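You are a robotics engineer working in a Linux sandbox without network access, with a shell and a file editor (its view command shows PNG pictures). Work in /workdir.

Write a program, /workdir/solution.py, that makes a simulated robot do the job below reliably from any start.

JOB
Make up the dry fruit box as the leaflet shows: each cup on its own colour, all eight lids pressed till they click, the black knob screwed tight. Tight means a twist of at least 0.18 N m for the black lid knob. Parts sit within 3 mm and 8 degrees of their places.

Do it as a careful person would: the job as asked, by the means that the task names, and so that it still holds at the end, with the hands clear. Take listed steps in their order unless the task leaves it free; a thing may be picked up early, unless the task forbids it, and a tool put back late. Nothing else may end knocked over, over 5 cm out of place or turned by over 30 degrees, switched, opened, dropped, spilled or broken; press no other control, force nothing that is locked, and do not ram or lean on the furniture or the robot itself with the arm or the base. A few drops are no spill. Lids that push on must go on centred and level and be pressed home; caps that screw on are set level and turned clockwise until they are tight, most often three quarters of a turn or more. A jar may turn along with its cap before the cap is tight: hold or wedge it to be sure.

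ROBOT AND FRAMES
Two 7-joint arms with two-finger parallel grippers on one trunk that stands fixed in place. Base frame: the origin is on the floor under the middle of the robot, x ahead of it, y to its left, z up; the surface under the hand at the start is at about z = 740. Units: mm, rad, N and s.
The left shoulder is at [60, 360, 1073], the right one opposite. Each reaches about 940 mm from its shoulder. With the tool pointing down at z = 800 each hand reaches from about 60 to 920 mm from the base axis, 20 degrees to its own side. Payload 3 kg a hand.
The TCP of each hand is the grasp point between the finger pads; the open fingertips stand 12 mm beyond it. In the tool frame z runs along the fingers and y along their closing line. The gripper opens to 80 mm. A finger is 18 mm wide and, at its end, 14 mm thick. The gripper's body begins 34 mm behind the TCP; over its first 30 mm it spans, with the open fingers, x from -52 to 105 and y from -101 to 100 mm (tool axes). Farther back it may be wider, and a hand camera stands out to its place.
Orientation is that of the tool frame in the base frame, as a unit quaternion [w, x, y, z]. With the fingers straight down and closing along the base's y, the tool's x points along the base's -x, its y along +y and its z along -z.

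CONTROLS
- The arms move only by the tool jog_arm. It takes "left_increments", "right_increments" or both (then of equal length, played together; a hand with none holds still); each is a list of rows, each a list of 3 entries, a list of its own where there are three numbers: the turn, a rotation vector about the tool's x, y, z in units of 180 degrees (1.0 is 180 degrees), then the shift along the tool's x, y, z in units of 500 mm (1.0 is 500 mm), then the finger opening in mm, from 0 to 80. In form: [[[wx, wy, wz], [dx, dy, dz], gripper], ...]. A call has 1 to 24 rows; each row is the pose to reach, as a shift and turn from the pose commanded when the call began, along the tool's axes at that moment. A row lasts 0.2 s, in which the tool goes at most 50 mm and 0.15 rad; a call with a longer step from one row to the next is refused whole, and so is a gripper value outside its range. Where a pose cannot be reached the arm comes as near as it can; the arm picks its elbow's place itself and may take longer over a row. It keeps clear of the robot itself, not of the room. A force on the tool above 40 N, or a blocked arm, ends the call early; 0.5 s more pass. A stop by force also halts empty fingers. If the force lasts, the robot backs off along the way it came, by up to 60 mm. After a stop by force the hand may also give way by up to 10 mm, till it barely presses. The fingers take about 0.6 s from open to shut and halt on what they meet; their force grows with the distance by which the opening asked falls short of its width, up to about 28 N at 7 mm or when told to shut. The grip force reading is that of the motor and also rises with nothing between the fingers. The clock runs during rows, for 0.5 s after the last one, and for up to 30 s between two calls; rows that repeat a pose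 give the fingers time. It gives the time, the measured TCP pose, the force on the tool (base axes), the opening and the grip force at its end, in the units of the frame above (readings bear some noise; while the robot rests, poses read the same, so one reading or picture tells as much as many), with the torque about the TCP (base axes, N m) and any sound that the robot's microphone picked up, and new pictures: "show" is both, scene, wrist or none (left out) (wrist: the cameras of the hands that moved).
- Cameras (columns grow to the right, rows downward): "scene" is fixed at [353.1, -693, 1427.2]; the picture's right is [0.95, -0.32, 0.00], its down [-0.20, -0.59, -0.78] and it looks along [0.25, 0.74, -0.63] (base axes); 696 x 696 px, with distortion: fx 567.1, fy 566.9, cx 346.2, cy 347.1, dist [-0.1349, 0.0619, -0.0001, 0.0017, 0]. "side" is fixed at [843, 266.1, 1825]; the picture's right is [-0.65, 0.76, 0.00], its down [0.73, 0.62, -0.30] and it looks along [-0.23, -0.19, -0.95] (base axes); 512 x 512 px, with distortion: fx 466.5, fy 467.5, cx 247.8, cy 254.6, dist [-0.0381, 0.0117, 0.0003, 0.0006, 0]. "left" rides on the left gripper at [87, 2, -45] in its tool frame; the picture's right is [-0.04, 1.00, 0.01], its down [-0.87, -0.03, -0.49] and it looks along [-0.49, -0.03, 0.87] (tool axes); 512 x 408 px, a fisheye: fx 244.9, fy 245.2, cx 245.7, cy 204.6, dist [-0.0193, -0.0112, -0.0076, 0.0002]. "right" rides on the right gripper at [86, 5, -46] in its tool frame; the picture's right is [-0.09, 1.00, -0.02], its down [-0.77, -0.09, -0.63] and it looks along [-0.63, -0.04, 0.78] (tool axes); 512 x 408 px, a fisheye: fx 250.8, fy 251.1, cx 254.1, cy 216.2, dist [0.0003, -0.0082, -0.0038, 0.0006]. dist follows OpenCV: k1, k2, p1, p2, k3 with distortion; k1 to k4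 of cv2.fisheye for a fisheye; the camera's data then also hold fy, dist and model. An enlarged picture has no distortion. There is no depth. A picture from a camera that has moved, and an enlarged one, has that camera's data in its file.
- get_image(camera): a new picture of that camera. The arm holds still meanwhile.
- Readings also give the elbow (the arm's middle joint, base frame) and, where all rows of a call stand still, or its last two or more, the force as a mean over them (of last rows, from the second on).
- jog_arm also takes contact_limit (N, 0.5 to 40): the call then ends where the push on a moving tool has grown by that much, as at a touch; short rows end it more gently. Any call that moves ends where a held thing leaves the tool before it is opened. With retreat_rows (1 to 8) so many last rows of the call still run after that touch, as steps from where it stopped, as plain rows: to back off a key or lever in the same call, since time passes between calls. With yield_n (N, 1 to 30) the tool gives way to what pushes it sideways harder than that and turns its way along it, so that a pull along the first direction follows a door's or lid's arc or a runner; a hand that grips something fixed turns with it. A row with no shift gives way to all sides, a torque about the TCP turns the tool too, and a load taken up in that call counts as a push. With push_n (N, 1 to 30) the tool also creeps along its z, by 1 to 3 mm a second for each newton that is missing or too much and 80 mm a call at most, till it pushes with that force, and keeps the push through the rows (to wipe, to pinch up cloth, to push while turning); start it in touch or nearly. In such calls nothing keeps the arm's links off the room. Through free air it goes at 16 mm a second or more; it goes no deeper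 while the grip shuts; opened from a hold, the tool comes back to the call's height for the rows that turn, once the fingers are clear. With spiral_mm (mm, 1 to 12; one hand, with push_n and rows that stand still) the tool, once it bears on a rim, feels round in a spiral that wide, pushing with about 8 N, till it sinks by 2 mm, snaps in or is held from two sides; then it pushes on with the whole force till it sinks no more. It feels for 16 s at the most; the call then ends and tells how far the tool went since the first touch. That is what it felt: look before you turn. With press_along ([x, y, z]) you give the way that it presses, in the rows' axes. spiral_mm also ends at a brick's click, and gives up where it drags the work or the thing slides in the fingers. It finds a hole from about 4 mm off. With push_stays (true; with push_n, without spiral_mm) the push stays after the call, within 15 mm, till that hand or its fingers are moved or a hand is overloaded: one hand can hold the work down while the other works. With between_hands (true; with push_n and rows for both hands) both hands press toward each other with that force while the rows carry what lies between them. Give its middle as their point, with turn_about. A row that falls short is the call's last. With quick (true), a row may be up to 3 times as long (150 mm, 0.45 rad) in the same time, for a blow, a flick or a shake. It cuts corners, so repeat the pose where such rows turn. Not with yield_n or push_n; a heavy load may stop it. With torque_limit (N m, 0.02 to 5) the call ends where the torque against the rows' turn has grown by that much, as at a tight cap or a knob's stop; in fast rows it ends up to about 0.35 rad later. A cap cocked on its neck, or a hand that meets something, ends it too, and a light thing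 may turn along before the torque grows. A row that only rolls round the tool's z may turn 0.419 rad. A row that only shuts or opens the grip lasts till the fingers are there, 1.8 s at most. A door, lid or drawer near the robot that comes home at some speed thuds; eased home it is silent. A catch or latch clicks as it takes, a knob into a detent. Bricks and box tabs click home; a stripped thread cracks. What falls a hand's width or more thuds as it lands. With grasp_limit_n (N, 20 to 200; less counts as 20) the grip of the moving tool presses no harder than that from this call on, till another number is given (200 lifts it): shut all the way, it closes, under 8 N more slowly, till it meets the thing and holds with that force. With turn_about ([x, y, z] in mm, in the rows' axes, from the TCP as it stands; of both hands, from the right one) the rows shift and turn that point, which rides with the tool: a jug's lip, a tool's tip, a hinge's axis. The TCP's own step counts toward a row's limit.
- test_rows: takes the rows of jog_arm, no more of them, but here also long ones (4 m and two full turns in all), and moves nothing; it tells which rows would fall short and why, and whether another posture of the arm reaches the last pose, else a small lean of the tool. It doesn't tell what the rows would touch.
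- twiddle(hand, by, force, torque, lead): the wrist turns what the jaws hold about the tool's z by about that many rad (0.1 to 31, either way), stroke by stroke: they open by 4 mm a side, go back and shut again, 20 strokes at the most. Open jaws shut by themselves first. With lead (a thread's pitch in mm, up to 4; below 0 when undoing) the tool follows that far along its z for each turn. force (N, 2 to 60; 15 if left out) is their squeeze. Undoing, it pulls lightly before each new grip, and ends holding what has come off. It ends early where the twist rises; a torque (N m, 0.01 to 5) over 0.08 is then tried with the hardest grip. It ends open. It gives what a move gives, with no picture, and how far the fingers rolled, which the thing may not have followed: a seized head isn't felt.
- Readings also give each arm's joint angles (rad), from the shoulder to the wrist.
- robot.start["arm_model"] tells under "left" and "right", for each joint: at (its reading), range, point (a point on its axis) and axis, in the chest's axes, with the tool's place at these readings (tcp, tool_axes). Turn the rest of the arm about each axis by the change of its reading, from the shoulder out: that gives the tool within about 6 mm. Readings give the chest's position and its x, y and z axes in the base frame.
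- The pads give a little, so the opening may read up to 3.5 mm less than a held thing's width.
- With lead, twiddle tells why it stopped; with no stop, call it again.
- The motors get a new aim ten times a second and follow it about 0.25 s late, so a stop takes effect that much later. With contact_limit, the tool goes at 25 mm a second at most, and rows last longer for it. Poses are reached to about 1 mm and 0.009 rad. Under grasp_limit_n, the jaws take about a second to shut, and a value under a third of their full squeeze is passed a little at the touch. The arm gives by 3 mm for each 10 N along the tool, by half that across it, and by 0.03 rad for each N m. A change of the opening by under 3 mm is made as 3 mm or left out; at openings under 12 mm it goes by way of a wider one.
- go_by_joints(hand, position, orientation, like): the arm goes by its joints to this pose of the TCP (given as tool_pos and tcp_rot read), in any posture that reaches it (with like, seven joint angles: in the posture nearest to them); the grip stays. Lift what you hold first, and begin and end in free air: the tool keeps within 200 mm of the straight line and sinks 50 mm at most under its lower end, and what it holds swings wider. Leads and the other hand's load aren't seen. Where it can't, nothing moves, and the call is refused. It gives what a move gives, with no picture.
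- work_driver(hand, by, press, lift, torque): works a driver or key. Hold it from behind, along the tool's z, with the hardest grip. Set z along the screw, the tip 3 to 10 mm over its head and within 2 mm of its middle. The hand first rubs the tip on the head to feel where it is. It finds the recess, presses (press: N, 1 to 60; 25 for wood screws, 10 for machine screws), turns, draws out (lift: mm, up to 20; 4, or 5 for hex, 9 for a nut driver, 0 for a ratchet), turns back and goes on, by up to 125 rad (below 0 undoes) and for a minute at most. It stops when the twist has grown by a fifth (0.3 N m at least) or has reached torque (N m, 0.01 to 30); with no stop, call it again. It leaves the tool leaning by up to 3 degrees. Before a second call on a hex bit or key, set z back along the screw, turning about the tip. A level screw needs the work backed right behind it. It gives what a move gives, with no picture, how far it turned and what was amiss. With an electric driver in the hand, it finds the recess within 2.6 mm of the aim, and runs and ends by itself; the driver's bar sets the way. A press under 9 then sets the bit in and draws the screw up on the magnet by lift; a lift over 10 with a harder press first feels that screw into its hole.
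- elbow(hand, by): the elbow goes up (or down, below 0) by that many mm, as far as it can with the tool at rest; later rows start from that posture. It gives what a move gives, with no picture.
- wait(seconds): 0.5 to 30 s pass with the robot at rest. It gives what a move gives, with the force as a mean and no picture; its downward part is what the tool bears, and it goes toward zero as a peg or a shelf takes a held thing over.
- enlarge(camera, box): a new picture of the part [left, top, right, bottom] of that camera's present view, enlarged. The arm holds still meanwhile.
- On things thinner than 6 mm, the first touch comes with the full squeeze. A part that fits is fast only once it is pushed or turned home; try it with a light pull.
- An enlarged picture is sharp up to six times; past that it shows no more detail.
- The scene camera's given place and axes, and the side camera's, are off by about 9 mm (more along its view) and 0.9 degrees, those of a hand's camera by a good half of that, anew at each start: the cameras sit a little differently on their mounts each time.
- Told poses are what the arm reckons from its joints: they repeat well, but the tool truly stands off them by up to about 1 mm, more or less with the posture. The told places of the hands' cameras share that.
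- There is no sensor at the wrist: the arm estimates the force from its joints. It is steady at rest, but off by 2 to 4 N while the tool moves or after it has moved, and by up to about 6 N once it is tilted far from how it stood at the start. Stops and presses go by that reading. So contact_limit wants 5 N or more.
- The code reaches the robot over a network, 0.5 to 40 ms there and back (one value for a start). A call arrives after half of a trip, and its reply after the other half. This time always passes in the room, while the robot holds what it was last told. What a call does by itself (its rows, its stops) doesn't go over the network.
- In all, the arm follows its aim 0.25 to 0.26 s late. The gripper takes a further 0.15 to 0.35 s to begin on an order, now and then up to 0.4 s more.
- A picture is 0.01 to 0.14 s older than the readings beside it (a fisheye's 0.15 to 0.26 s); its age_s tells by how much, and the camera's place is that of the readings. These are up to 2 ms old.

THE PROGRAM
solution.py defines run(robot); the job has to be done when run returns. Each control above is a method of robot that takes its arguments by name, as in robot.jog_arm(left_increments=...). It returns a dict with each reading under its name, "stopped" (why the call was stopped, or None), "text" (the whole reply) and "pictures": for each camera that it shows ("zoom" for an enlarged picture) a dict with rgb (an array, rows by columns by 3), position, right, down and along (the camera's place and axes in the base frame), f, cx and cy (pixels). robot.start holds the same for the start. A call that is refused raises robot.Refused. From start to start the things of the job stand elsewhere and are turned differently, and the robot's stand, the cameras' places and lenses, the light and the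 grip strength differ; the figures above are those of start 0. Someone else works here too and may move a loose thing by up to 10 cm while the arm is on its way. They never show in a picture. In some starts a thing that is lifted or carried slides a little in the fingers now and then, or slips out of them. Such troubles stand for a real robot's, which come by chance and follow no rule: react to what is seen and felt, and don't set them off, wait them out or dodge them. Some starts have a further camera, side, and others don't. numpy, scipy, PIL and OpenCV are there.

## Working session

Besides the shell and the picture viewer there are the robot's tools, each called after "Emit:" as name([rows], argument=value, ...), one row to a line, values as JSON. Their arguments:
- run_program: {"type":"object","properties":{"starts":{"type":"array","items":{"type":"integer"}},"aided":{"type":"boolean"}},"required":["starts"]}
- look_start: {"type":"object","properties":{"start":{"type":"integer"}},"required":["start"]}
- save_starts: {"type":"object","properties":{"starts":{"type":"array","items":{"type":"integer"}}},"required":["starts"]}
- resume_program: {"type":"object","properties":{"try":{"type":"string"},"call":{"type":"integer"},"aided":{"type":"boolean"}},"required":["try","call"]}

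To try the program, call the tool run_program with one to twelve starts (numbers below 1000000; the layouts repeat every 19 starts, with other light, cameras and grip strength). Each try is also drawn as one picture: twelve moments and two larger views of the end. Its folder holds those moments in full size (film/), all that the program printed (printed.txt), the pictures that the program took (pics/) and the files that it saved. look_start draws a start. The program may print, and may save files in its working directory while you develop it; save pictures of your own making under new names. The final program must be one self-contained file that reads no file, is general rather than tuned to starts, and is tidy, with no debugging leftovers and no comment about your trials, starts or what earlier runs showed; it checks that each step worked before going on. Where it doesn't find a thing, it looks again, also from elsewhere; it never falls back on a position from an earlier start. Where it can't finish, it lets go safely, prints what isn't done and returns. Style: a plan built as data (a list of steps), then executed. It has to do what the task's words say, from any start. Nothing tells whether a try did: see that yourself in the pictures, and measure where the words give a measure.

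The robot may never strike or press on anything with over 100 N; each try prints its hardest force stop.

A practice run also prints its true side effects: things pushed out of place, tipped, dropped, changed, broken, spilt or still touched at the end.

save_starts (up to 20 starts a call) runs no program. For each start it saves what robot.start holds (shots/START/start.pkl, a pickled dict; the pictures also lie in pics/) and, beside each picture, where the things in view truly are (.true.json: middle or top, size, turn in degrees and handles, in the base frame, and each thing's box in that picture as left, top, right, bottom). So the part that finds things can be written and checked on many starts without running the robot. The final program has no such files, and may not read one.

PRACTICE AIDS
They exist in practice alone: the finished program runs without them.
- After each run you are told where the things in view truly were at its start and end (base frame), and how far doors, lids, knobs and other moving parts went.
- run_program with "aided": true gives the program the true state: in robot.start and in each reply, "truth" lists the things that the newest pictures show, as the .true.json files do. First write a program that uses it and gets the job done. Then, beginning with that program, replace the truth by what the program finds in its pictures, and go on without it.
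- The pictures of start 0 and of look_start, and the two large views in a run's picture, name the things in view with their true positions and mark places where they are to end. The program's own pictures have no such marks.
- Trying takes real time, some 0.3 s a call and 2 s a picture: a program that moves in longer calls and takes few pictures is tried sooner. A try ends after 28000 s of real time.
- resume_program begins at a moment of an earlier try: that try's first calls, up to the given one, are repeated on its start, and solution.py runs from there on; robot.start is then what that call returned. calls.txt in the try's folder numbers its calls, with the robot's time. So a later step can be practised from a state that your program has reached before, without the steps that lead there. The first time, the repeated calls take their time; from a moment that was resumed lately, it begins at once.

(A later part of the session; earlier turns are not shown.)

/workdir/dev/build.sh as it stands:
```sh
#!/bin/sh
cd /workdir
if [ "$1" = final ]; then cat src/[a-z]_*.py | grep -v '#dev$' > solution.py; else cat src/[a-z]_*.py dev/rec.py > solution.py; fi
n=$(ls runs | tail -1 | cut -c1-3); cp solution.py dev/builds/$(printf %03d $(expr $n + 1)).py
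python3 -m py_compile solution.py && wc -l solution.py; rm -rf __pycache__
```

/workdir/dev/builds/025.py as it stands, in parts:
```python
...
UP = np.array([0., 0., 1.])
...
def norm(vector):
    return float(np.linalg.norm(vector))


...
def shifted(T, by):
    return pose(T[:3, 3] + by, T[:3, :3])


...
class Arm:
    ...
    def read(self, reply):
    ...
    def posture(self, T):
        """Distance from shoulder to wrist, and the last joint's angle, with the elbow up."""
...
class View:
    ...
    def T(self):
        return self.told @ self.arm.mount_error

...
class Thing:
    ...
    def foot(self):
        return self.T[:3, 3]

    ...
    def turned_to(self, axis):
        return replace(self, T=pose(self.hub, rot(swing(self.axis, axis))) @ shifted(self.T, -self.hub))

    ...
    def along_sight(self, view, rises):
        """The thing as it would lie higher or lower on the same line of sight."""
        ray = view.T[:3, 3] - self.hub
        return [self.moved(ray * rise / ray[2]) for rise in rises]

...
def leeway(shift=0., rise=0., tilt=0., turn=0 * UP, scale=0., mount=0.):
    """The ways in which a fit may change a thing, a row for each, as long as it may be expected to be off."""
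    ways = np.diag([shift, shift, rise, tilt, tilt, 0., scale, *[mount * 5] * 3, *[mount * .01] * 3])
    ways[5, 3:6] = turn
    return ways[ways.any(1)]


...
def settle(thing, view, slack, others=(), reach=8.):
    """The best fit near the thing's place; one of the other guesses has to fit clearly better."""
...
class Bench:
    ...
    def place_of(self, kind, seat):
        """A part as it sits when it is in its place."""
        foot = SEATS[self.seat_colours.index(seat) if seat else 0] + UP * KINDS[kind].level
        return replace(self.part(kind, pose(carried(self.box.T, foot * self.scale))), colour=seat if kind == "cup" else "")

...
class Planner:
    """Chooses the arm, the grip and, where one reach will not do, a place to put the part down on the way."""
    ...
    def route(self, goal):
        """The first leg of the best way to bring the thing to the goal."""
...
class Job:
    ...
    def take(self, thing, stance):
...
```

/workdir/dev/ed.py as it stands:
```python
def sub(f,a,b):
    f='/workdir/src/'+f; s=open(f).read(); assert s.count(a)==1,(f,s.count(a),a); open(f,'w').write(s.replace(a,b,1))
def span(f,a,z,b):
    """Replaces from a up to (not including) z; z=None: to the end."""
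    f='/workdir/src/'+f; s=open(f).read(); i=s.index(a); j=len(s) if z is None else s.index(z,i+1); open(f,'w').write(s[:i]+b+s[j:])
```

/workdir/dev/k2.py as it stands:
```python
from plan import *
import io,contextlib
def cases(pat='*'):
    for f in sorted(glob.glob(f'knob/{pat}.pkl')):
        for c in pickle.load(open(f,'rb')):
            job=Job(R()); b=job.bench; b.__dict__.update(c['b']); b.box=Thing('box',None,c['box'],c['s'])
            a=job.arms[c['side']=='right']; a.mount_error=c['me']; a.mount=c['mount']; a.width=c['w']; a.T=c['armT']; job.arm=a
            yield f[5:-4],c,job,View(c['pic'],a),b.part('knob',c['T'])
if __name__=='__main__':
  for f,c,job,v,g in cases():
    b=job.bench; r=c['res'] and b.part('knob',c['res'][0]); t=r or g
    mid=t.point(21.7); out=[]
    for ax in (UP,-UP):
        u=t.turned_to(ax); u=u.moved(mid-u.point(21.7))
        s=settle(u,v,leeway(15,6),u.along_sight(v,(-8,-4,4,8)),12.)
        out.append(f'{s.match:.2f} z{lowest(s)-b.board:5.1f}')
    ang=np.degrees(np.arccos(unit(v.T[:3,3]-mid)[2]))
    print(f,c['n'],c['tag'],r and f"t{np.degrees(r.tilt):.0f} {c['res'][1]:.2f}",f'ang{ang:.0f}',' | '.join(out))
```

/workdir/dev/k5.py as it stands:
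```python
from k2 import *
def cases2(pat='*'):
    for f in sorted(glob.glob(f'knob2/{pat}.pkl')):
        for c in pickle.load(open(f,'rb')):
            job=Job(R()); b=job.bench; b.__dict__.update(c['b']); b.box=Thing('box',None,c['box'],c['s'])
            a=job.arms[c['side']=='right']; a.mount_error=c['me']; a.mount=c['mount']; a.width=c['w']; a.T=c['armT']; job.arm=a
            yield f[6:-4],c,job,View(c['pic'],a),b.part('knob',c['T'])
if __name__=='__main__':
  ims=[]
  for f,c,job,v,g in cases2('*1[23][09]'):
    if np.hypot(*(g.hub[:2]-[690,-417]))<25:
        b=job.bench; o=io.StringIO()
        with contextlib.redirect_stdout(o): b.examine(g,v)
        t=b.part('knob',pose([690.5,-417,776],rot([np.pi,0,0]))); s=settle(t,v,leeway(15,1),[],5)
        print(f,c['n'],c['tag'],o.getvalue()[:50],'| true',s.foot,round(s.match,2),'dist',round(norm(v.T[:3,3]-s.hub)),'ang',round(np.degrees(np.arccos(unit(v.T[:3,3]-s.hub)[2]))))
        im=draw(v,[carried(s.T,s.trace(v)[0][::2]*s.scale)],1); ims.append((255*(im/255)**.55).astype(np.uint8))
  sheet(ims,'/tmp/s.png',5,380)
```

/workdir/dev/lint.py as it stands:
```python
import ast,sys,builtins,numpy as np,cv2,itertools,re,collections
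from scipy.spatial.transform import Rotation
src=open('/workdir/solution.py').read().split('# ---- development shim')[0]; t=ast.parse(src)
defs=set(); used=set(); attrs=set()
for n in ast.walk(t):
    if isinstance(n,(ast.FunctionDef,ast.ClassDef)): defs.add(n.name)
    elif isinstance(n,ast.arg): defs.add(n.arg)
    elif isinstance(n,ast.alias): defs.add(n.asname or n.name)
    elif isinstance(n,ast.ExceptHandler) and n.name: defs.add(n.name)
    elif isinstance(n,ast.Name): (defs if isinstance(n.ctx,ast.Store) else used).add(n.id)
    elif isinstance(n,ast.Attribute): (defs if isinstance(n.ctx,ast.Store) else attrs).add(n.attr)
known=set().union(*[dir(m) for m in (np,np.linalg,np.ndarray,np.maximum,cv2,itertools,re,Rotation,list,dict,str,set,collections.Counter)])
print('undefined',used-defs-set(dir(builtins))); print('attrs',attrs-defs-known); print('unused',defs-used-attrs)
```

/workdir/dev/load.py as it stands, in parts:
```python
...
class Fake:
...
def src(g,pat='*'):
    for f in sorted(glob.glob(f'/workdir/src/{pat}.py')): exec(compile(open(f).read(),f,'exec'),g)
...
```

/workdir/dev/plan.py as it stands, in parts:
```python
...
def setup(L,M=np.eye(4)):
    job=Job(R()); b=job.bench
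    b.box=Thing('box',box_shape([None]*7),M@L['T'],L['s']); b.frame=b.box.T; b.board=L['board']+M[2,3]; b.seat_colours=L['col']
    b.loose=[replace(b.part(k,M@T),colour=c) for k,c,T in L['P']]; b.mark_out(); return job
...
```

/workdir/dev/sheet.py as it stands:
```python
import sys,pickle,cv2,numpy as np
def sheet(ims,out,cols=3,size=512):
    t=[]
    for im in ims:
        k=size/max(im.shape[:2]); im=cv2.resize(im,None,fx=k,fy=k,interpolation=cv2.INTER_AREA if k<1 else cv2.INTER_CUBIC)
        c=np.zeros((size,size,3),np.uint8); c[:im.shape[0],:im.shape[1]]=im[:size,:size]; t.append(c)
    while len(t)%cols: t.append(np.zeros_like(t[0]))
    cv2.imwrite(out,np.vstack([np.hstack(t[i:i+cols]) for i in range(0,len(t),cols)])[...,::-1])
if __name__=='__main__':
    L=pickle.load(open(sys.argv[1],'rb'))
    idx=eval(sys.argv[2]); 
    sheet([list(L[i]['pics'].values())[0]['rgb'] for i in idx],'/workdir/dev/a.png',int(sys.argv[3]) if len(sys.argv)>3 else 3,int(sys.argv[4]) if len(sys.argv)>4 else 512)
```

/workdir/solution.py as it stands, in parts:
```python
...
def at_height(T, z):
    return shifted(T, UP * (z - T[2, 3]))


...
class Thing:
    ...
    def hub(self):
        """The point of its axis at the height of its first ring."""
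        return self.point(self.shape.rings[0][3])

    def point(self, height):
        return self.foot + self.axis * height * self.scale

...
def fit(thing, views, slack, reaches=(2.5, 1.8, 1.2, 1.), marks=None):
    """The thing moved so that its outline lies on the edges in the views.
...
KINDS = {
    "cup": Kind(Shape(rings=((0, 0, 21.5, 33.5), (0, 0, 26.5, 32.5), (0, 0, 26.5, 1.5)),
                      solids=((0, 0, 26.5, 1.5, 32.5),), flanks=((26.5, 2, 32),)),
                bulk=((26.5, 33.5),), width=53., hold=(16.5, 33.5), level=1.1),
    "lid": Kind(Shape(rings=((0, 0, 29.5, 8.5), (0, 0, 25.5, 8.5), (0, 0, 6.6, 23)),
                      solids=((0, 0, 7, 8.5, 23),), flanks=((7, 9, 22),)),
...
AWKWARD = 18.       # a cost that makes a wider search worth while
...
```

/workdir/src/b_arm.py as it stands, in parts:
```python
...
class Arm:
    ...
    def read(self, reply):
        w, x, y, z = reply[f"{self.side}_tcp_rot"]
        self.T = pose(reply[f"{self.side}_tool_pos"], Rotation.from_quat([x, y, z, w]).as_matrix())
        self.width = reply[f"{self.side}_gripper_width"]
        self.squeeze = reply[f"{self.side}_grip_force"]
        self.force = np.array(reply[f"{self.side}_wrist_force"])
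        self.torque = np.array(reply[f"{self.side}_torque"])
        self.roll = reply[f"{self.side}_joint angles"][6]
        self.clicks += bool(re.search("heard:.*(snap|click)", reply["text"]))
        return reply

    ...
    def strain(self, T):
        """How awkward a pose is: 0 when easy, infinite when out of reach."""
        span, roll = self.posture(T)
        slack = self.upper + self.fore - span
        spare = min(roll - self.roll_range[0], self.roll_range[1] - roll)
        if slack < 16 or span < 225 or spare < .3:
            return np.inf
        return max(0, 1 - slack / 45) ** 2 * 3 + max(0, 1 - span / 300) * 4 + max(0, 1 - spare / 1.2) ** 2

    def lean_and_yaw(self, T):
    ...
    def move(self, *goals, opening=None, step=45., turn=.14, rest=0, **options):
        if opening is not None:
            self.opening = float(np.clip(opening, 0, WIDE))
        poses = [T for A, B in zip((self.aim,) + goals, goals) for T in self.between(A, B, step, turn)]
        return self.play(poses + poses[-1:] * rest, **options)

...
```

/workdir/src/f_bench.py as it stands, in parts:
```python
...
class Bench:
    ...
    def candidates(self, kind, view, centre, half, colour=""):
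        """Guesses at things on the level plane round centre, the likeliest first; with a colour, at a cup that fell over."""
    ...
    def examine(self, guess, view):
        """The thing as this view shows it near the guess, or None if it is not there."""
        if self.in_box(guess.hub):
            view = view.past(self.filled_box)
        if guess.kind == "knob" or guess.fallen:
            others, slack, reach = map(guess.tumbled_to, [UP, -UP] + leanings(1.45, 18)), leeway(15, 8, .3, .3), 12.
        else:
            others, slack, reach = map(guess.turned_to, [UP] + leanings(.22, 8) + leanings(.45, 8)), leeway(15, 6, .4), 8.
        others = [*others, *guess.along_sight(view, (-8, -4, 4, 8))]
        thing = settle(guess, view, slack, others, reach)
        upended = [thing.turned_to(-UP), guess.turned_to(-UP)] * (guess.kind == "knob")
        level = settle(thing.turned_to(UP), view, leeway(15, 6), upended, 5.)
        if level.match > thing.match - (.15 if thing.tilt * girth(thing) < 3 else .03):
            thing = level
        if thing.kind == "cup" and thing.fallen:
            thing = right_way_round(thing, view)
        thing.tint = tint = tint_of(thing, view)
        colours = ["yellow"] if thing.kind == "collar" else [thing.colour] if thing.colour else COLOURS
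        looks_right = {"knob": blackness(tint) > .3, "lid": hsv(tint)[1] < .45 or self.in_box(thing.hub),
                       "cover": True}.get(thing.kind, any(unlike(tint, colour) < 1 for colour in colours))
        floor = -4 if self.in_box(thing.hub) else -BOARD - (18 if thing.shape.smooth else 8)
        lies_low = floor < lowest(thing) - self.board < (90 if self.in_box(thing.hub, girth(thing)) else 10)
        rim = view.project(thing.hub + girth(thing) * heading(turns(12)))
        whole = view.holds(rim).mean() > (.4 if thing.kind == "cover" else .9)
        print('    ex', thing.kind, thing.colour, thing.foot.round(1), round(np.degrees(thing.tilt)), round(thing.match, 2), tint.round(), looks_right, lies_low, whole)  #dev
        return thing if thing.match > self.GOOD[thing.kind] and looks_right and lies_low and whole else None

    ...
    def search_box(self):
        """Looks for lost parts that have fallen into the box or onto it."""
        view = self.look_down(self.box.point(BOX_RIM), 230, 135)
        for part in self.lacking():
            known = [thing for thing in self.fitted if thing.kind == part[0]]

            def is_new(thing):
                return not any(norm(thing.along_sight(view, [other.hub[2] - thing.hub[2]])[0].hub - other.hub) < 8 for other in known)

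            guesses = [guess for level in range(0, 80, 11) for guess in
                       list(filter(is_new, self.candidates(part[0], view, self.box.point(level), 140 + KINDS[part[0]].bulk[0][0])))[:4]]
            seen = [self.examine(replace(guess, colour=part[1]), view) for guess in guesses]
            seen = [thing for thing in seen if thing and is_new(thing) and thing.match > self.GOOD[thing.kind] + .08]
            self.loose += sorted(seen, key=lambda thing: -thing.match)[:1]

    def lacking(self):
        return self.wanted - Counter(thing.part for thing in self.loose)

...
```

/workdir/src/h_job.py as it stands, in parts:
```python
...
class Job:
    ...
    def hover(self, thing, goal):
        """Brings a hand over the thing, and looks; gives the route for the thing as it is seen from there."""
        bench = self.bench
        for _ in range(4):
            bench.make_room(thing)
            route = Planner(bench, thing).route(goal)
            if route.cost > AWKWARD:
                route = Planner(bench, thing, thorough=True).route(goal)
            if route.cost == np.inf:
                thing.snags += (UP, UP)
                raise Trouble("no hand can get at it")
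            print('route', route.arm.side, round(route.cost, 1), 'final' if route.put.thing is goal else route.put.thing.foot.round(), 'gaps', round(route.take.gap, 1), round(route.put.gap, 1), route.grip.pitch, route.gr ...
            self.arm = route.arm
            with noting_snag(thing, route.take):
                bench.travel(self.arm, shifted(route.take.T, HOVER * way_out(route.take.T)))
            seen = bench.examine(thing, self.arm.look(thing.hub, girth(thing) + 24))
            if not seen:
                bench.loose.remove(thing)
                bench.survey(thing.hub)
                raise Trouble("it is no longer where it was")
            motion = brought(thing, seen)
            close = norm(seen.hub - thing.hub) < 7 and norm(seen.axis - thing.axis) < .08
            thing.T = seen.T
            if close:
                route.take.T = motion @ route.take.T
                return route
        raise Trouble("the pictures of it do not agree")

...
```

View /tmp/s.png

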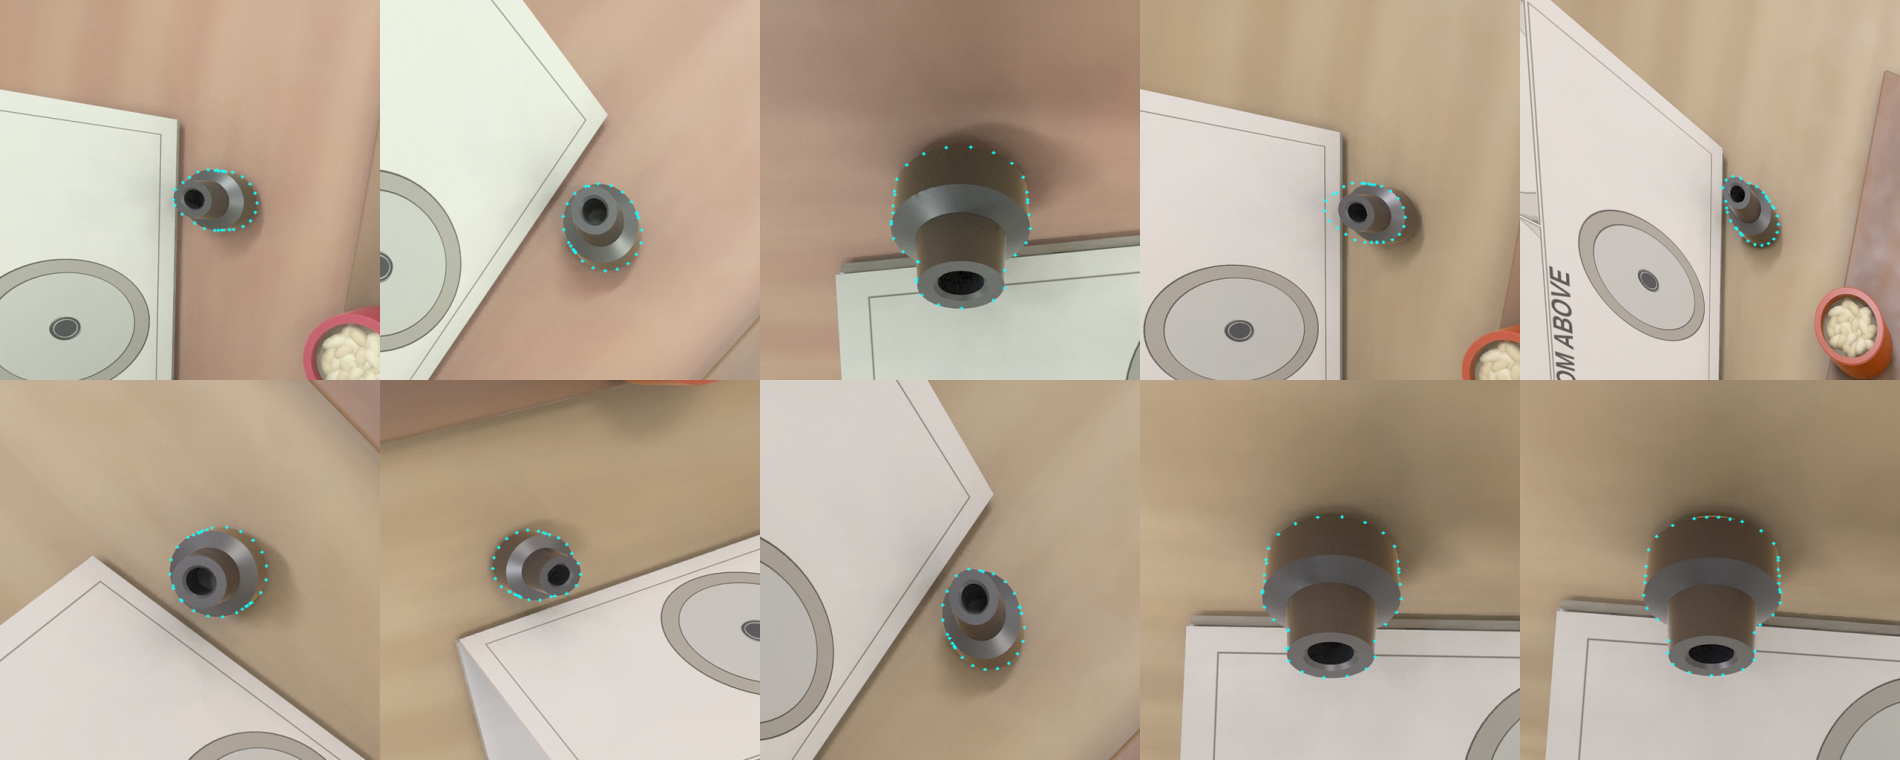

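```bash
cd /workdir/dev; python3 - <<'EOF'
from ed import *
sub('f_bench.py','''        upended = [thing.turned_to(-UP), guess.turned_to(-UP)] * (guess.kind == "knob")
        level = settle(thing.turned_to(UP), view, leeway(15, 6), upended, 5.)
''','''        upended = [thing.turned_to(-UP), *guess.turned_to(-UP).along_sight(view, (0, -10, -20))]
        level = settle(thing.turned_to(UP), view, leeway(15, 6), upended * (guess.kind == "knob"), 5.)
''')
EOF
cat > k6.py <<'EOF'
from k5 import *
for f,c,job,v,g in cases2(sys.argv[1]):
    b=job.bench; o=io.StringIO()
    with contextlib.redirect_stdout(o): r=b.examine(g,v)
    m=float(re.search(r'\] \d+ ([\d.]+)',o.getvalue())[1])
    if m>.69 or c['res']: print(f,c['n'],c['tag'],c['res'] and round(c['res'][1],2),bool(r),o.getvalue().strip()[:90],flush=True)
EOF
(OMP_NUM_THREADS=1 python3 k6.py '*139' > /tmp/a.txt 2>&1 & (OMP_NUM_THREADS=1 python3 k6.py '*[036]';  OMP_NUM_THREADS=1 python3 k6.py '*149') > /tmp/b.txt 2>&1; wait); cat /tmp/a.txt /tmp/b.txt
cat > t13.py <<'EOF'
"""Postures near the shoulder: which were reached."""
from load import *
import types
m=types.ModuleType('sol'); sys.modules['sol']=m; src(m.__dict__); g=m.__dict__
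for rn in sys.argv[1:]:
    rec=[]
    with open(f'/workdir/runs/{rn}/rec.pkl','rb') as f:
        while True:
            try: rec.append(pickle.load(f))
            except EOFError: break
    A={s:g['Arm'](Fake(rec),s) for s in('left','right')}
    for i,(n,kw,r) in enumerate(rec):
        if n=='jog_arm':
            a=A['left' if 'left_increments' in kw else 'right']; a.read(r); sp,ro=a.posture(a.T)
            if sp<290 or 'out of reach' in r['text']: print(rn,i,a.side,a.T[:3,3],a.T[:3,2],round(sp),round(ro,2),r[a.side+'_joint angles'],'OUT' if 'out of reach' in r['text'] else '')
EOF
python3 t13.py $(cd ../runs; ls -d 025* 023* 020* 019*) | cut -c1-200 | head -50
```

```text
025_start139 42 scan None False ex knob  [ 689.  -418.3  734. ] 0 0.76 [43. 40. 38.] True True True
025_start139 135 scan None True ex knob  [ 689.8 -417.4  774.6] 180 0.97 [44. 39. 39.] True True True
025_start139 148 scan None False ex knob  [ 701.6 -407.4  757.3] 76 0.7 [61. 57. 57.] True True True
025_start139 538 scan None False ex knob  [898.7 168.3 772.1] 79 0.7 [39. 35. 31.] True True True
025_start139 588 scan 0.89 True ex knob  [ 689.8 -416.5  735.1] 0 0.89 [41. 34. 29.] True True True
025_start139 590 hover 0.88 True ex knob  [ 691.7 -416.9  776. ] 180 0.88 [32. 28. 27.] True True True
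025_start139 592 hover 0.9 True ex knob  [ 692.  -416.8  776.1] 180 0.9 [30. 24. 21.] True True True
025_start139 607 hover 0.93 True ex knob  [490.7  81.2 770.8] 81 0.93 [34. 30. 27.] True True True
025_start139 609 hover 0.96 True ex knob  [490.1  82.5 766. ] 66 0.96 [30. 27. 24.] True True True
025_start139 612 hover 0.96 True ex knob  [490.7  84.2 763.8] 68 0.96 [42. 39. 38.] True True True
025_start139 626 hover 0.93 True ex knob  [565.2 127.4 756.6] 0 0.93 [55. 51. 46.] True True True
020_start120 36 scan None False ex knob  [ 690.  -416.4  732.5] 0 0.78 [46. 47. 42.] True True True
020_start120 62 scan None False ex knob  [568.6 504.6 775.6] 91 0.7 [49. 48. 42.] True True True
020_start120 104 scan None False ex knob  [213.2  54.  765.8] 59 0.71 [37. 37. 32.] True True True
020_start120 130 scan 0.89 True ex knob  [ 689.2 -417.   773.3] 180 0.95 [52. 47. 39.] True True True
020_start120 458 hover 0.87 True ex knob  [ 690.6 -416.7  777. ] 180 0.88 [31. 32. 29.] True True True
020_start120 474 hover 0.97 True ex knob  [516.3 157.3 773.8] 79 0.97 [29. 29. 23.] True True True
020_start120 477 hover 0.92 True ex knob  [514.4 162.  765.9] 67 0.92 [37. 36. 32.] True True True
020_start120 479 hover 0.93 True ex knob  [515.2 162.  766.4] 67 0.93 [39. 38. 34.] True True True
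020_start120 494 hover 0.98 True ex knob  [564.8 127.8 759.9] 0 0.98 [55. 54. 46.] True True True
025_start133 34 scan 0.92 True ex knob  [ 480.1 -286.3  748.4] 0 0.92 [62. 71. 68.] True True True
025_start133 375 hover 0.98 True ex knob  [ 484.4 -286.5  750.8] 0 0.98 [52. 59. 58.] True True True
025_start136 35 scan 0.82 True ex knob  [ 719.7 -402.8  749.3] 89 0.82 [58. 57. 57.] True True True
025_start136 40 scan None False ex knob  [374.7 136.2 753.4] 64 0.71 [69. 70. 71.] True True True
025_start136 406 hover 0.96 True ex knob  [ 719.9 -402.2  748.6] 90 0.96 [42. 40. 39.] True True True
025_start136 415 scan 0.88 True ex knob  [ 724.1 -403.6  741.8] 86 0.88 [67. 66. 68.] True True True
025_start136 417 hover 1.0 True ex knob  [ 725.1 -402.9  748.3] 90 1.0 [45. 44. 45.] True True True
025_start136 433 hover 0.94 True ex knob  [ 466.2 -196.3  760.7] 89 0.94 [40. 35. 35.] True True True
025_start136 450 hover 0.97 True ex knob  [464.2 -84.3 744.1] 0 0.97 [58. 58. 58.] True True True
025_start136 453 hover 0.98 True ex knob  [465.  -84.9 742.5] 0 0.98 [69. 69. 71.] True True True
025_start150 33 scan 0.9 True ex knob  [ 477.2 -480.1  745.7] 0 0.9 [79. 80. 91.] True True True
025_start150 420 hover 0.98 True ex knob  [ 479.7 -479.4  746.5] 0 0.98 [49. 49. 56.] True True True
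025_start149 33 scan 0.93 True ex knob  [ 691.  -462.5  739.1] 0 0.93 [77. 76. 82.] True True True
025_start149 389 hover 1.0 True ex knob  [ 691.7 -461.4  739.9] 0 1.0 [45. 43. 44.] True True True
019_start101 16 left [ 388.3  343.9 1052.8] [ 0.09  0.01 -1.  ] 286 -1.34 [-0.342, -0.801, 0.389, 2.803, 0.314, 1.031, -1.609] 
019_start101 300 right [ 349.8 -434.1  857.4] [-0.06  0.11 -0.99] 230 -2.48 [-0.367, -0.213, 0.124, 2.981, 0.274, 0.471, -2.536] 
019_start101 302 right [ 349.7 -433.3  811.3] [-0.06  0.11 -0.99] 237 -2.59 [-0.326, 0.0, 0.113, 2.96, 0.37, 0.278, -2.613] 
019_start101 303 right [ 349.7 -433.2  797.2] [-0.06  0.11 -0.99] 242 -2.65 [-0.325, 0.068, 0.124, 2.946, 0.428, 0.225, -2.66] 
019_start101 304 right [ 349.7 -433.2  797.2] [-0.06  0.11 -0.99] 242 -2.65 [-0.325, 0.068, 0.124, 2.946, 0.426, 0.225, -2.658] 
019_start101 305 right [ 349.8 -433.4  821.3] [-0.06  0.11 -0.99] 235 -2.55 [-0.328, -0.049, 0.106, 2.967, 0.339, 0.319, -2.587] 
019_start112 176 left [ 416.   248.2 1049.3] [ 0.23 -0.18 -0.96] 278 -1.19 [-0.012, -0.691, 0.302, 2.82, 0.449, 0.763, -1.426] 
019_start98 125 left [363.8 476.8 873.3] [ 0. -0. -1.] 238 -0.37 [-2.393, 0.66, 1.773, 2.871, -1.066, 0.754, 0.354] OUT
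019_start98 126 left [364.2 476.6 873.2] [ 0. -0. -1.] 238 -0.37 [-2.391, 0.66, 1.773, 2.871, -1.068, 0.754, 0.356] 
019_start98 127 left [364.3 477.5 913.3] [ 0. -0. -1.] 243 -0.37 [-2.503, 0.791, 1.946, 2.866, -0.981, 0.918, 0.314] 
019_start98 128 left [371.  467.2 836.5] [ 0.  0. -1.] 243 -1.65 [-2.159, 0.353, 1.583, 2.875, -0.941, 0.442, -1.0] 
019_start98 130 left [372.6 468.  796.4] [ 0.  0. -1.] 253 -1.65 [-1.539, 0.291, 0.946, 2.826, -1.04, 0.274, -0.908] 
019_start98 131 left [372.7 468.1 777.4] [ 0.  0. -1.] 259 -1.65 [-1.407, 0.374, 0.784, 2.777, -1.229, 0.276, -0.763] 
019_start98 132 left [372.7 468.2 777.4] [ 0.  0. -1.] 258 -1.63 [-1.407, 0.372, 0.782, 2.777, -1.23, 0.276, -0.761] 
019_start98 133 left [372.2 467.6 801.7] [ 0.  0. -1.] 251 -1.65 [-1.576, 0.26, 0.997, 2.843, -0.967, 0.265, -0.962] 
020_start117 117 left [368.3 473.3 865.1] [ 0. -0. -1.] 240 -0.37 [-2.34, 0.607, 1.731, 2.866, -1.066, 0.696, 0.361] OUT
020_start117 118 left [368.2 473.3 865.1] [ 0. -0. -1.] 240 -0.37 [-2.34, 0.607, 1.73, 2.866, -1.068, 0.696, 0.363] 
020_start117 119 left [367.6 473.2 905.3] [ 0. -0. -1.] 243 -0.36 [-2.477, 0.747, 1.922, 2.868, -0.986, 0.869, 0.319] 
020_start117 120 left [372.5 466.8 838.9] [-0.  0. -1.] 244 -1.64 [-2.166, 0.382, 1.59, 2.866, -0.963, 0.473, -0.983] 
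020_start117 122 left [371.3 468.  798.5] [-0.  0. -1.] 251 -1.64 [-1.599, 0.297, 1.002, 2.829, -1.047, 0.291, -0.904] 
020_start117 123 left [370.7 467.9 777.1] [-0.  0. -1.] 257 -1.62 [-1.447, 0.386, 0.817, 2.777, -1.253, 0.295, -0.745] 
020_start117 124 left [370.7 468.  777. ] [-0.  0. -1.] 257 -1.62 [-1.447, 0.386, 0.817, 2.777, -1.253, 0.297, -0.747] 
020_start117 125 left [370.4 468.5 801.5] [-0.  0. -1.] 250 -1.64 [-1.614, 0.274, 1.025, 2.841, -0.998, 0.283, -0.942] 
020_start120 366 right [ 349.1 -433.3  852.9] [-0.05  0.11 -0.99] 228 -2.48 [-1.234, -0.372, 1.15, 2.936, 0.84, 0.607, -2.916] 
020_start120 368 right [ 350.  -434.6  809.4] [-0.05  0.11 -0.99] 237 -2.6 [-1.676, 0.045, 1.408, 2.971, 0.194, 0.244, -2.496] 
020_start120 369 right [ 350.5 -434.5  795.3] [-0.05  0.11 -0.99] 242 -2.67 [-1.375, 0.157, 0.969, 2.955, -0.26, 0.192, -2.189] 
020_start120 370 right [ 350.5 -434.5  795.3] [-0.05  0.11 -0.99] 242 -2.67 [-1.375, 0.157, 0.967, 2.955, -0.262, 0.192, -2.189] 
020_start120 371 right [ 349.8 -434.3  819.3] [-0.05  0.11 -0.99] 233 -2.56 [-2.199, 0.127, 1.829, 2.978, -0.14, 0.283, -2.269] 
023_start127 13 left [ 423.3  194.3 1010.3] [ 0.49 -0.28 -0.83] 259 -1.25 [0.56, -0.534, -0.211, 3.018, -0.171, 0.056, -2.021] 
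023_start127 305 left [346.5 516.9 831. ] [ 0.15 -0.15 -0.98] 244 -1.87 [-1.648, -0.084, 1.25, 2.897, 0.988, 0.33, -2.101] 
023_start127 307 left [342.8 515.4 799.9] [ 0.14 -0.14 -0.98] 250 -1.93 [-1.55, 0.19, 1.038, 2.937, 0.546, 0.061, -1.824] 
023_start127 308 left [342.5 515.2 770.9] [ 0.15 -0.14 -0.98] 262 -2.01 [-1.316, 0.328, 0.768, 2.911, 0.461, -0.061, -1.798] 
023_start127 309 left [342.5 515.2 770.9] [ 0.15 -0.14 -0.98] 262 -2.01 [-1.316, 0.328, 0.768, 2.911, 0.461, -0.061, -1.798] 
023_start127 310 left [342.6 515.  795.4] [ 0.14 -0.14 -0.98] 251 -1.94 [-1.511, 0.215, 0.986, 2.937, 0.499, 0.038, -1.796] 
023_start131 184 left [ 414.3  247.4 1047.5] [ 0.23 -0.18 -0.96] 276 -1.19 [-0.017, -0.695, 0.309, 2.824, 0.461, 0.766, -1.431] 
023_start132 307 left [282.3 478.3 832.3] [-0.25 -0.17 -0.95] 231 -0.5 [-1.735, -0.679, 1.52, 2.902, 0.983, 0.967, -1.147] 
023_start132 309 left [284.1 471.3 794.6] [-0.25 -0.18 -0.95] 236 -0.51 [-1.941, -0.611, 1.789, 2.875, 1.08, 0.838, -1.178] 
023_start132 310 left [284.1 467.4 767.3] [-0.25 -0.18 -0.95] 243 -0.54 [-2.093, -0.639, 1.99, 2.841, 1.196, 0.792, -1.239] 
023_start132 311 left [284.3 467.4 767.4] [-0.25 -0.18 -0.95] 243 -0.54 [-2.093, -0.639, 1.988, 2.841, 1.194, 0.792, -1.237] 
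023_start132 312 left [283.5 471.5 791. ] [-0.25 -0.18 -0.95] 237 -0.52 [-1.965, -0.604, 1.817, 2.873, 1.087, 0.822, -1.182] 
025_start134 17 left [ 413.6  391.1 1047.7] [ 0.17  0.09 -0.98] 283 -1.59 [-0.11, -0.691, 0.054, 2.819, -0.061, 0.836, -1.614] 
025_start136 147 left [373.  467.9 837.1] [-0.  0. -1.] 245 -0.34 [-2.152, 0.834, 1.501, 2.813, -1.347, 0.862, 0.541] 
025_start136 149 left [371.4 467.8 795.3] [-0.  0. -1.] 252 -0.34 [-1.998, 0.843, 1.288, 2.773, -1.508, 0.803, 0.632] 
025_start136 150 left [371.5 467.8 773.2] [-0.  0. -1.] 259 -0.33 [-1.918, 0.869, 1.183, 2.742, -1.592, 0.787, 0.679] 
025_start136 151 left [371.4 468.  773.9] [-0.  0. -1.] 259 -0.33 [-1.922, 0.867, 1.185, 2.744, -1.59, 0.787, 0.677] 
025_start136 152 left [371.2 467.2 798. ] [-0.  0. -1.] 251 -0.34 [-2.002, 0.824, 1.299, 2.779, -1.489, 0.791, 0.625] 
025_start139 403 right [ 349.7 -435.3  858.1] [-0.05  0.1  -0.99] 229 -2.47 [-2.351, 0.569, 1.784, 2.927, -0.878, 0.658, -1.756] 
025_start139 405 right [ 350.7 -434.2  808.3] [-0.05  0.1  -0.99] 237 -2.58 [-1.854, 0.264, 1.333, 2.932, -0.675, 0.311, -1.899] 
025_start139 406 right [ 350.3 -434.   793.4] [-0.05  0.1  -0.99] 243 -2.65 [-1.574, 0.262, 1.044, 2.916, -0.716, 0.251, -1.869] 
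025_start139 407 right [ 350.4 -434.   793.4] [-0.05  0.1  -0.99] 243 -2.65 [-1.574, 0.262, 1.045, 2.916, -0.716, 0.251, -1.868] 
```

```bash
cd /workdir/dev; python3 t13.py 025_start151 | cut -c1-200; python3 t13.py $(cd ../runs; ls -d 025* 023* 020* 019* 017* 016* 015*) 2>/dev/null | grep OUT | cut -c1-200; cat plan.py t3.py
```

```text
025_start151 346 left [289.5 486.7 862.5] [-0.2  -0.17 -0.97] 230 -0.51 [-2.562, 0.803, 1.749, 2.911, -0.939, 1.026, 0.204] OUT
025_start151 347 left [289.6 486.9 862.6] [-0.19 -0.17 -0.97] 230 -0.51 [-2.564, 0.803, 1.749, 2.911, -0.939, 1.026, 0.204] 
025_start151 348 left [288.5 493.1 902.4] [-0.19 -0.17 -0.97] 237 -0.51 [-2.667, 0.908, 1.911, 2.896, -0.852, 1.178, 0.173] 
025_start151 349 left [278.1 479.3 855.2] [ 0.07 -0.4  -0.91] 211 -0.12 [-2.827, 0.702, 1.733, 3.035, -0.641, 0.696, 0.688] OUT
025_start151 350 left [278.3 479.4 855.4] [ 0.06 -0.4  -0.91] 211 -0.12 [-2.827, 0.702, 1.733, 3.035, -0.642, 0.696, 0.688] 
025_start151 351 left [276.4 479.6 861.3] [ 0.06 -0.4  -0.91] 210 -0.1 [-2.862, 0.742, 1.758, 3.035, -0.661, 0.742, 0.705] OUT
025_start151 352 left [282.7 479.4 825.9] [-0.23 -0.19 -0.95] 231 -0.51 [-2.426, 0.513, 1.63, 2.93, -0.792, 0.764, 0.101] 
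025_start151 354 left [282.9 472.6 792.3] [-0.24 -0.19 -0.95] 236 -0.52 [-2.033, 0.33, 1.293, 2.929, -0.663, 0.552, 0.023] 
025_start151 355 left [283.1 468.5 766.1] [-0.24 -0.19 -0.95] 243 -0.56 [-1.716, 0.382, 0.948, 2.896, -0.796, 0.476, 0.124] 
025_start151 356 left [283.2 468.1 766.3] [-0.24 -0.19 -0.95] 243 -0.56 [-1.717, 0.38, 0.951, 2.897, -0.794, 0.475, 0.122] 
025_start151 357 left [283.  472.3 789.8] [-0.24 -0.19 -0.95] 237 -0.52 [-1.969, 0.3, 1.244, 2.932, -0.614, 0.522, -0.01] 
017_start18 311 left [291.5 484.  858.8] [-0.21 -0.15 -0.97] 231 -0.51 [-2.524, 0.777, 1.738, 2.908, -0.946, 1.018, 0.188] OUT
019_start98 125 left [363.8 476.8 873.3] [ 0. -0. -1.] 238 -0.37 [-2.393, 0.66, 1.773, 2.871, -1.066, 0.754, 0.354] OUT
020_start117 117 left [368.3 473.3 865.1] [ 0. -0. -1.] 240 -0.37 [-2.34, 0.607, 1.731, 2.866, -1.066, 0.696, 0.361] OUT
025_start151 346 left [289.5 486.7 862.5] [-0.2  -0.17 -0.97] 230 -0.51 [-2.562, 0.803, 1.749, 2.911, -0.939, 1.026, 0.204] OUT
025_start151 349 left [278.1 479.3 855.2] [ 0.07 -0.4  -0.91] 211 -0.12 [-2.827, 0.702, 1.733, 3.035, -0.641, 0.696, 0.688] OUT
025_start151 351 left [276.4 479.6 861.3] [ 0.06 -0.4  -0.91] 210 -0.1 [-2.862, 0.742, 1.758, 3.035, -0.661, 0.742, 0.705] OUT
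"""Offline planner test: layouts from the printed logs."""
from load import *
src(globals())
import time
start=pickle.load(open('/workdir/shots/0/start.pkl','rb'))
class R(Fake):
    def __init__(s): s.start=start
def layout(d):
    txt=open(d+'/printed.txt').read()
    m=re.search(r'\[\(array\(\[(.*?)\]\), np.float64\((.*?)\)',txt); foot=np.array(eval(m[1])); s=float(m[2])
    P=[(k,c,np.array(p.split(),float),int(t)) for k,c,p,t in re.findall(r'FOUND (\w+) (\w*) ?\[(.*?)\] (\d+)',txt)]
    return foot,s,P
def dump(run):
    g,job,V,rec,fr=replay(run,int(re.findall(r'#(\d+)',open(f'/workdir/runs/{run}/printed.txt').read().split('LACK')[0])[-1]))
    b=job.bench; pickle.dump(dict(T=b.box.T,s=b.scale,board=b.board,col=b.seat_colours,P=[(t.kind,t.colour,t.T) for t in b.loose]),open(f'/workdir/dev/lay/{int(run.split("start")[1])%19}.pkl','wb'))
def setup(L,M=np.eye(4)):
    job=Job(R()); b=job.bench
    b.box=Thing('box',box_shape([None]*7),M@L['T'],L['s']); b.frame=b.box.T; b.board=L['board']+M[2,3]; b.seat_colours=L['col']
    b.loose=[replace(b.part(k,M@T),colour=c) for k,c,T in L['P']]; b.mark_out(); return job
def play(job,show=6):
    b=job.bench; out=[]
    for step in PLAN:
        t=job.choose(step); b.loose.remove(t); legs=[]; t0=time.time(); p=t.foot
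        for _ in range(4):
            goal=b.place_of(step.kind,step.seat); r=Planner(b,t).route(goal); th=r.cost>AWKWARD
            if th: r=Planner(b,t,True).route(goal)
            legs.append((r,th))
            if not r.arm or r.put.thing is goal: break
            t=r.put.thing
        if max(r.cost for r,_ in legs)>show+3*(step.kind=='cup') or legs[0][1]:
            out.append(f"{step.kind}{step.seat[:1]}@{p[0]:.0f},{p[1]:.0f}:"+'>'.join('NONE' if not r.arm else f"{'T'*bool(th)}{r.arm.side[0]}{r.cost:.0f}(p{r.grip.pitch:.1f} g{r.take.gap:.0f}/{r.put.gap:.0f})" for r,th in legs)+(f' {time.time()-t0:.0f}s' if time.time()-t0>8 else ''))
        b.done.append((step.kind,step.seat)); b.wanted-=Counter([step.part])
    return out
from plan import *
L=pickle.load(open('lay/6.pkl','rb')); L['P']=[(k,c,pose([691.7,-416.5,775.9],rot([3.13,0,0])) if k=='knob' else T) for k,c,T in L['P']]; pickle.dump(L,open('lay/6.pkl','wb'))
L=pickle.load(open('lay/16.pkl','rb'))
if len(L['P'])<17: L['P'].append(('cup','red',pose([637,197,744.]))); pickle.dump(L,open('lay/16.pkl','wb'))
for f in sorted(glob.glob('lay/*')):
    j=setup(pickle.load(open(f,'rb'))); print(f,round(j.bench.back),play(j))
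```

```bash
cd /workdir/dev; cat > t14.py <<'EOF'
from plan import *
for n,k,p in((18,'lid',(284,465)),(3,'cup',(371,467))):
    j=setup(pickle.load(open(f'lay/{n}.pkl','rb'))); b=j.bench
    t=min(b.loose,key=lambda t:norm(t.foot[:2]-p)); goal=b.place_of(k,'green' if k=='lid' else 'blue')
    for th in(0,1):
      t.snags=()
      for i in range(3):
        r=Planner(b,t,th).route(goal); print(n,th,round(r.cost,1),r.grip,r.take.T[:3,2],np.round(r.arm.posture(shifted(r.take.T,UP*62)),2),r.put.thing is goal); t.snags+=(r.take.T[:3,1],)
EOF
python3 t14.py; python3 - <<'EOF'
from ed import *
sub('b_arm.py','''        return max(0, 1 - slack / 45) ** 2 * 3 + max(0, 1 - span / 300) * 4 + max(0, 1 - spare / 1.2) ** 2
''','''        folded = max(0, 1 - span / 300) * (4 + 12 * max(0, np.cos(roll)))
        return max(0, 1 - slack / 45) ** 2 * 3 + folded + max(0, 1 - spare / 1.2) ** 2
''')
EOF
echo; python3 t14.py
```

```text
18 0 3.5 Grip(pitch=0.42, shift=0, short=0) [-0.25 -0.17 -0.95] [227.63  -0.49] True
18 0 4.1 Grip(pitch=0.42, shift=0, short=0) [ 0.17 -0.54 -0.82] [229.57   0.12] True
18 0 8.6 Grip(pitch=0.42, shift=0, short=0) [-0.23 -0.27 -0.94] [237.02  -0.4 ] True
18 1 3.5 Grip(pitch=0.42, shift=0, short=0) [-0.25 -0.17 -0.95] [227.63  -0.49] True
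18 1 3.9 Grip(pitch=0.33, shift=0, short=0) [ 0.02 -0.44 -0.9 ] [226.09   0.17] True
18 1 6.6 Grip(pitch=0.42, shift=0, short=0) [ 0.21 -0.54 -0.82] [226.68   0.35] True
3 0 1.3 Grip(pitch=0, shift=0, short=0) [-0. -0. -1.] [243.63  -0.34] True
3 0 1.4 Grip(pitch=0, shift=0, short=0) [-0. -0. -1.] [243.63  -1.65] True
3 0 2.2 Grip(pitch=0, shift=0, short=0) [-0. -0. -1.] [243.63   0.44] True
3 1 1.3 Grip(pitch=0, shift=0, short=0) [-0. -0. -1.] [243.63  -0.34] True
3 1 1.4 Grip(pitch=0, shift=0, short=0) [-0. -0. -1.] [243.63  -1.65] True
3 1 2.2 Grip(pitch=0, shift=0, short=0) [-0. -0. -1.] [243.63   0.44] True

18 0 6.0 Grip(pitch=0.42, shift=0, short=0) [-0.25 -0.17 -0.95] [227.63  -0.49] True
18 0 6.7 Grip(pitch=0.42, shift=0, short=0) [ 0.07 -0.53 -0.84] [238.03   0.01] True
18 0 11.0 Grip(pitch=0.42, shift=0, short=0) [-0.23 -0.27 -0.94] [237.02  -0.4 ] True
18 1 4.1 Grip(pitch=np.float64(-0.33), shift=0, short=0) [ 0.32  0.15 -0.94] [255.91  -2.68] True
18 1 6.8 Grip(pitch=0.42, shift=0, short=0) [-0.25 -0.17 -0.95] [227.63  -0.49] True
18 1 6.8 Grip(pitch=np.float64(-0.33), shift=0, short=0) [ 0.03 -0.47 -0.88] [230.09  -2.72] True
3 0 1.4 Grip(pitch=0, shift=0, short=0) [-0. -0. -1.] [243.63  -1.65] True
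3 0 1.7 Grip(pitch=0, shift=0, short=0) [-0. -0. -1.] [243.63  -2.7 ] True
3 0 3.2 Grip(pitch=0.12, shift=-2.5, short=3) [-0.12  0.03 -0.99] [262.74  -0.46] True
3 1 1.4 Grip(pitch=0, shift=0, short=0) [-0. -0. -1.] [243.63  -1.65] True
3 1 1.7 Grip(pitch=0, shift=0, short=0) [-0. -0. -1.] [243.63  -2.7 ] True
3 1 3.2 Grip(pitch=0.12, shift=-2.5, short=3) [-0.12  0.03 -0.99] [262.74  -0.46] True
```

```bash
cd /workdir/dev; python3 - <<'EOF'
from ed import *
sub('h_job.py','''            route = Planner(bench, thing).route(goal)
            if route.cost > AWKWARD:
''','''            route = Planner(bench, thing).route(goal)
            if route.cost > AWKWARD or thing.snags:
''')
EOF
time python3 t3.py 2>&1 | cut -c1-260; ./build.sh final; python3 lint.py; python3 -m pyflakes ../solution.py 2>&1 | head; grep -n 'print(' ../solution.py; grep -n -i 'dev\|trial\|debug' ../solution.py; awk 'length>135' ../solution.py | wc -l
```

```text
lay/0.pkl 147 []
lay/1.pkl 121 []
lay/10.pkl 131 []
lay/11.pkl 150 []
lay/12.pkl 145 []
lay/13.pkl 139 []
lay/14.pkl 148 []
lay/15.pkl 154 []
lay/16.pkl 123 []
lay/17.pkl 168 ['lidy@830,-5:Tl9(p0.8 g27/39)>r0(p0.0 g42/5)']
lay/18.pkl 150 ['cupo@804,-230:Tr6(p-0.1 g23/3) 16s', 'lidg@287,464:l6(p0.4 g152/6)']
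lay/2.pkl 150 []
lay/3.pkl 155 ['knob@718,-405:r11(p-1.6 g29/167)>l7(p1.2 g164/72)>l0(p0.0 g84/20)']
lay/4.pkl 154 []
lay/5.pkl 135 []
lay/6.pkl 217 ['knob@692,-416:r17(p2.8 g10/81)>l8(p1.2 g111/96)>l0(p0.0 g94/18)']
lay/7.pkl 161 []
lay/8.pkl 140 []
lay/9.pkl 132 []
1621 solution.py
undefined set()
attrs {'Refused', 'enlarge', 'get_image', 'jog_arm'}
unused {'slip_on', '_', 'set_in', '__init__', 'screw_on', '__str__', 'run', 'click_on'}
python3.13: No module named pyflakes
1530:        print(f"knob: twist {twist:.2f} N m")
1603:                print(f"{name}: {trouble}")
1616:        print("The box is made up.")
1618:        print(f"Stopped: {trouble}. Not done: {', '.join(map(str, steps))}.")
1
real	5m56.157s
user	5m56.066s
sys	0m0.062s
```

```bash
cd /workdir; awk 'length>130 {print FILENAME": "FNR": "$0}' src/*.py | grep -v '#dev$'; python3 - <<'EOF'
import ast
t=ast.parse(open('solution.py').read())
for f in ast.walk(t):
    if isinstance(f,ast.FunctionDef):
        st={n.id for n in ast.walk(f) if isinstance(n,ast.Name) and isinstance(n.ctx,ast.Store)}|{a.arg for a in f.args.args}
        ld={n.id for n in ast.walk(f) if isinstance(n,ast.Name) and isinstance(n.ctx,ast.Load)}
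        if st-ld-{'_','self'}: print(f.name,st-ld-{'_','self'})
st={n.attr for n in ast.walk(t) if isinstance(n,ast.Attribute) and isinstance(n.ctx,ast.Store)}
ld={n.attr for n in ast.walk(t) if isinstance(n,ast.Attribute) and isinstance(n.ctx,ast.Load)}
print('attrs never read',st-ld)
EOF
```

```text
src/f_bench.py: 183:         fits = [fit(guess, views, leeway(20, 15, 0, .2 * UP, .08, 1), (5, 4, 3, 2, 1.5, 1), marks) for views, marks in sights.values()]
src/f_bench.py: 189:             self.box = fit(replace(box, T=at_height(box.T, z), scale=scale), views, leeway(5, turn=.05 * UP, mount=1), (4, 3, 2, 1, 1))
src/f_bench.py: 341:                 return not any(norm(thing.along_sight(view, [other.hub[2] - thing.hub[2]])[0].hub - other.hub) < 8 for other in known)
src/f_bench.py: 344:                        list(filter(is_new, self.candidates(part[0], view, self.box.point(level), 140 + KINDS[part[0]].bulk[0][0])))[:4]]
src/h_job.py: 141:         if all(arm.move(stance.T, step=5, contact_limit=limit)["stopped"] and norm((arm.T - stance.T)[:3, 3]) > 2 for limit in (7, 8)):
attrs never read {'force'}
```

```bash
cd /workdir/dev; python3 - <<'EOF'
from ed import *
sub('b_arm.py','''        self.force = np.array(reply[f"{self.side}_wrist_force"])
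''','')
f='f_bench.py'
sub(f,'''        fits = [fit(guess, views, leeway(20, 15, 0, .2 * UP, .08, 1), (5, 4, 3, 2, 1.5, 1), marks) for views, marks in sights.values()]
''','''        slack = leeway(20, 15, turn=.2 * UP, scale=.08, mount=1)
        fits = [fit(guess, views, slack, (5, 4, 3, 2, 1.5, 1), marks) for views, marks in sights.values()]
''')
sub(f,'''            self.box = fit(replace(box, T=at_height(box.T, z), scale=scale), views, leeway(5, turn=.05 * UP, mount=1), (4, 3, 2, 1, 1))
''','''            agreed = replace(box, T=at_height(box.T, z), scale=scale)
            self.box = fit(agreed, views, leeway(5, turn=.05 * UP, mount=1), (4, 3, 2, 1, 1))
''')
span(f,'''        for part in self.lacking():
            known =''','''    def lacking(self):''','''        for kind, colour in self.lacking():
            known = [thing.hub for thing in self.fitted if thing.kind == kind]

            def is_new(thing):
                return all(norm(thing.along_sight(view, [hub[2] - thing.hub[2]])[0].hub - hub) >= 8 for hub in known)

            levels = [self.candidates(kind, view, self.box.point(z), 140 + KINDS[kind].bulk[0][0]) for z in range(0, 80, 11)]
            guesses = [guess for level in levels for guess in list(filter(is_new, level))[:4]]
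            seen = [self.examine(replace(guess, colour=colour), view) for guess in guesses]
            seen = [thing for thing in seen if thing and is_new(thing) and thing.match > self.GOOD[kind] + .08]
            self.loose += sorted(seen, key=lambda thing: -thing.match)[:1]

''')
sub('h_job.py','''        if all(arm.move(stance.T, step=5, contact_limit=limit)["stopped"] and norm((arm.T - stance.T)[:3, 3]) > 2 for limit in (7, 8)):
            raise''','''        for limit in (7, 8):
            if not arm.move(stance.T, step=5, contact_limit=limit)["stopped"] or norm((arm.T - stance.T)[:3, 3]) <= 2:
                break
        else:
            raise''')
EOF
./build.sh final; python3 lint.py; grep -n -A19 'def search_box' ../solution.py; md5sum ../solution.py
```

```text
1625 solution.py
undefined set()
attrs {'jog_arm', 'enlarge', 'get_image', 'Refused'}
unused {'click_on', 'screw_on', 'run', 'slip_on', 'set_in', '__init__', '_', '__str__'}
993:    def search_box(self):
994-        """Looks for lost parts that have fallen into the box or onto it."""
995-        view = self.look_down(self.box.point(BOX_RIM), 230, 135)
996-        for kind, colour in self.lacking():
997-            known = [thing.hub for thing in self.fitted if thing.kind == kind]
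998-
999-            def is_new(thing):
1000-                return all(norm(thing.along_sight(view, [hub[2] - thing.hub[2]])[0].hub - hub) >= 8 for hub in known)
1001-
1002-            levels = [self.candidates(kind, view, self.box.point(z), 140 + KINDS[kind].bulk[0][0]) for z in range(0, 80, 11)]
1003-            guesses = [guess for level in levels for guess in list(filter(is_new, level))[:4]]
1004-            seen = [self.examine(replace(guess, colour=colour), view) for guess in guesses]
1005-            seen = [thing for thing in seen if thing and is_new(thing) and thing.match > self.GOOD[kind] + .08]
1006-            self.loose += sorted(seen, key=lambda thing: -thing.match)[:1]
1007-
1008-    def lacking(self):
1009-        return self.wanted - Counter(thing.part for thing in self.loose)
1010-
1011-    def survey(self, near=None, least=0, height=340):
1012-        """Looks over the table, from more and more places while a wanted thing is not found."""
abbfa6fc670204de51b36ed0b0118c93  ../solution.py
```

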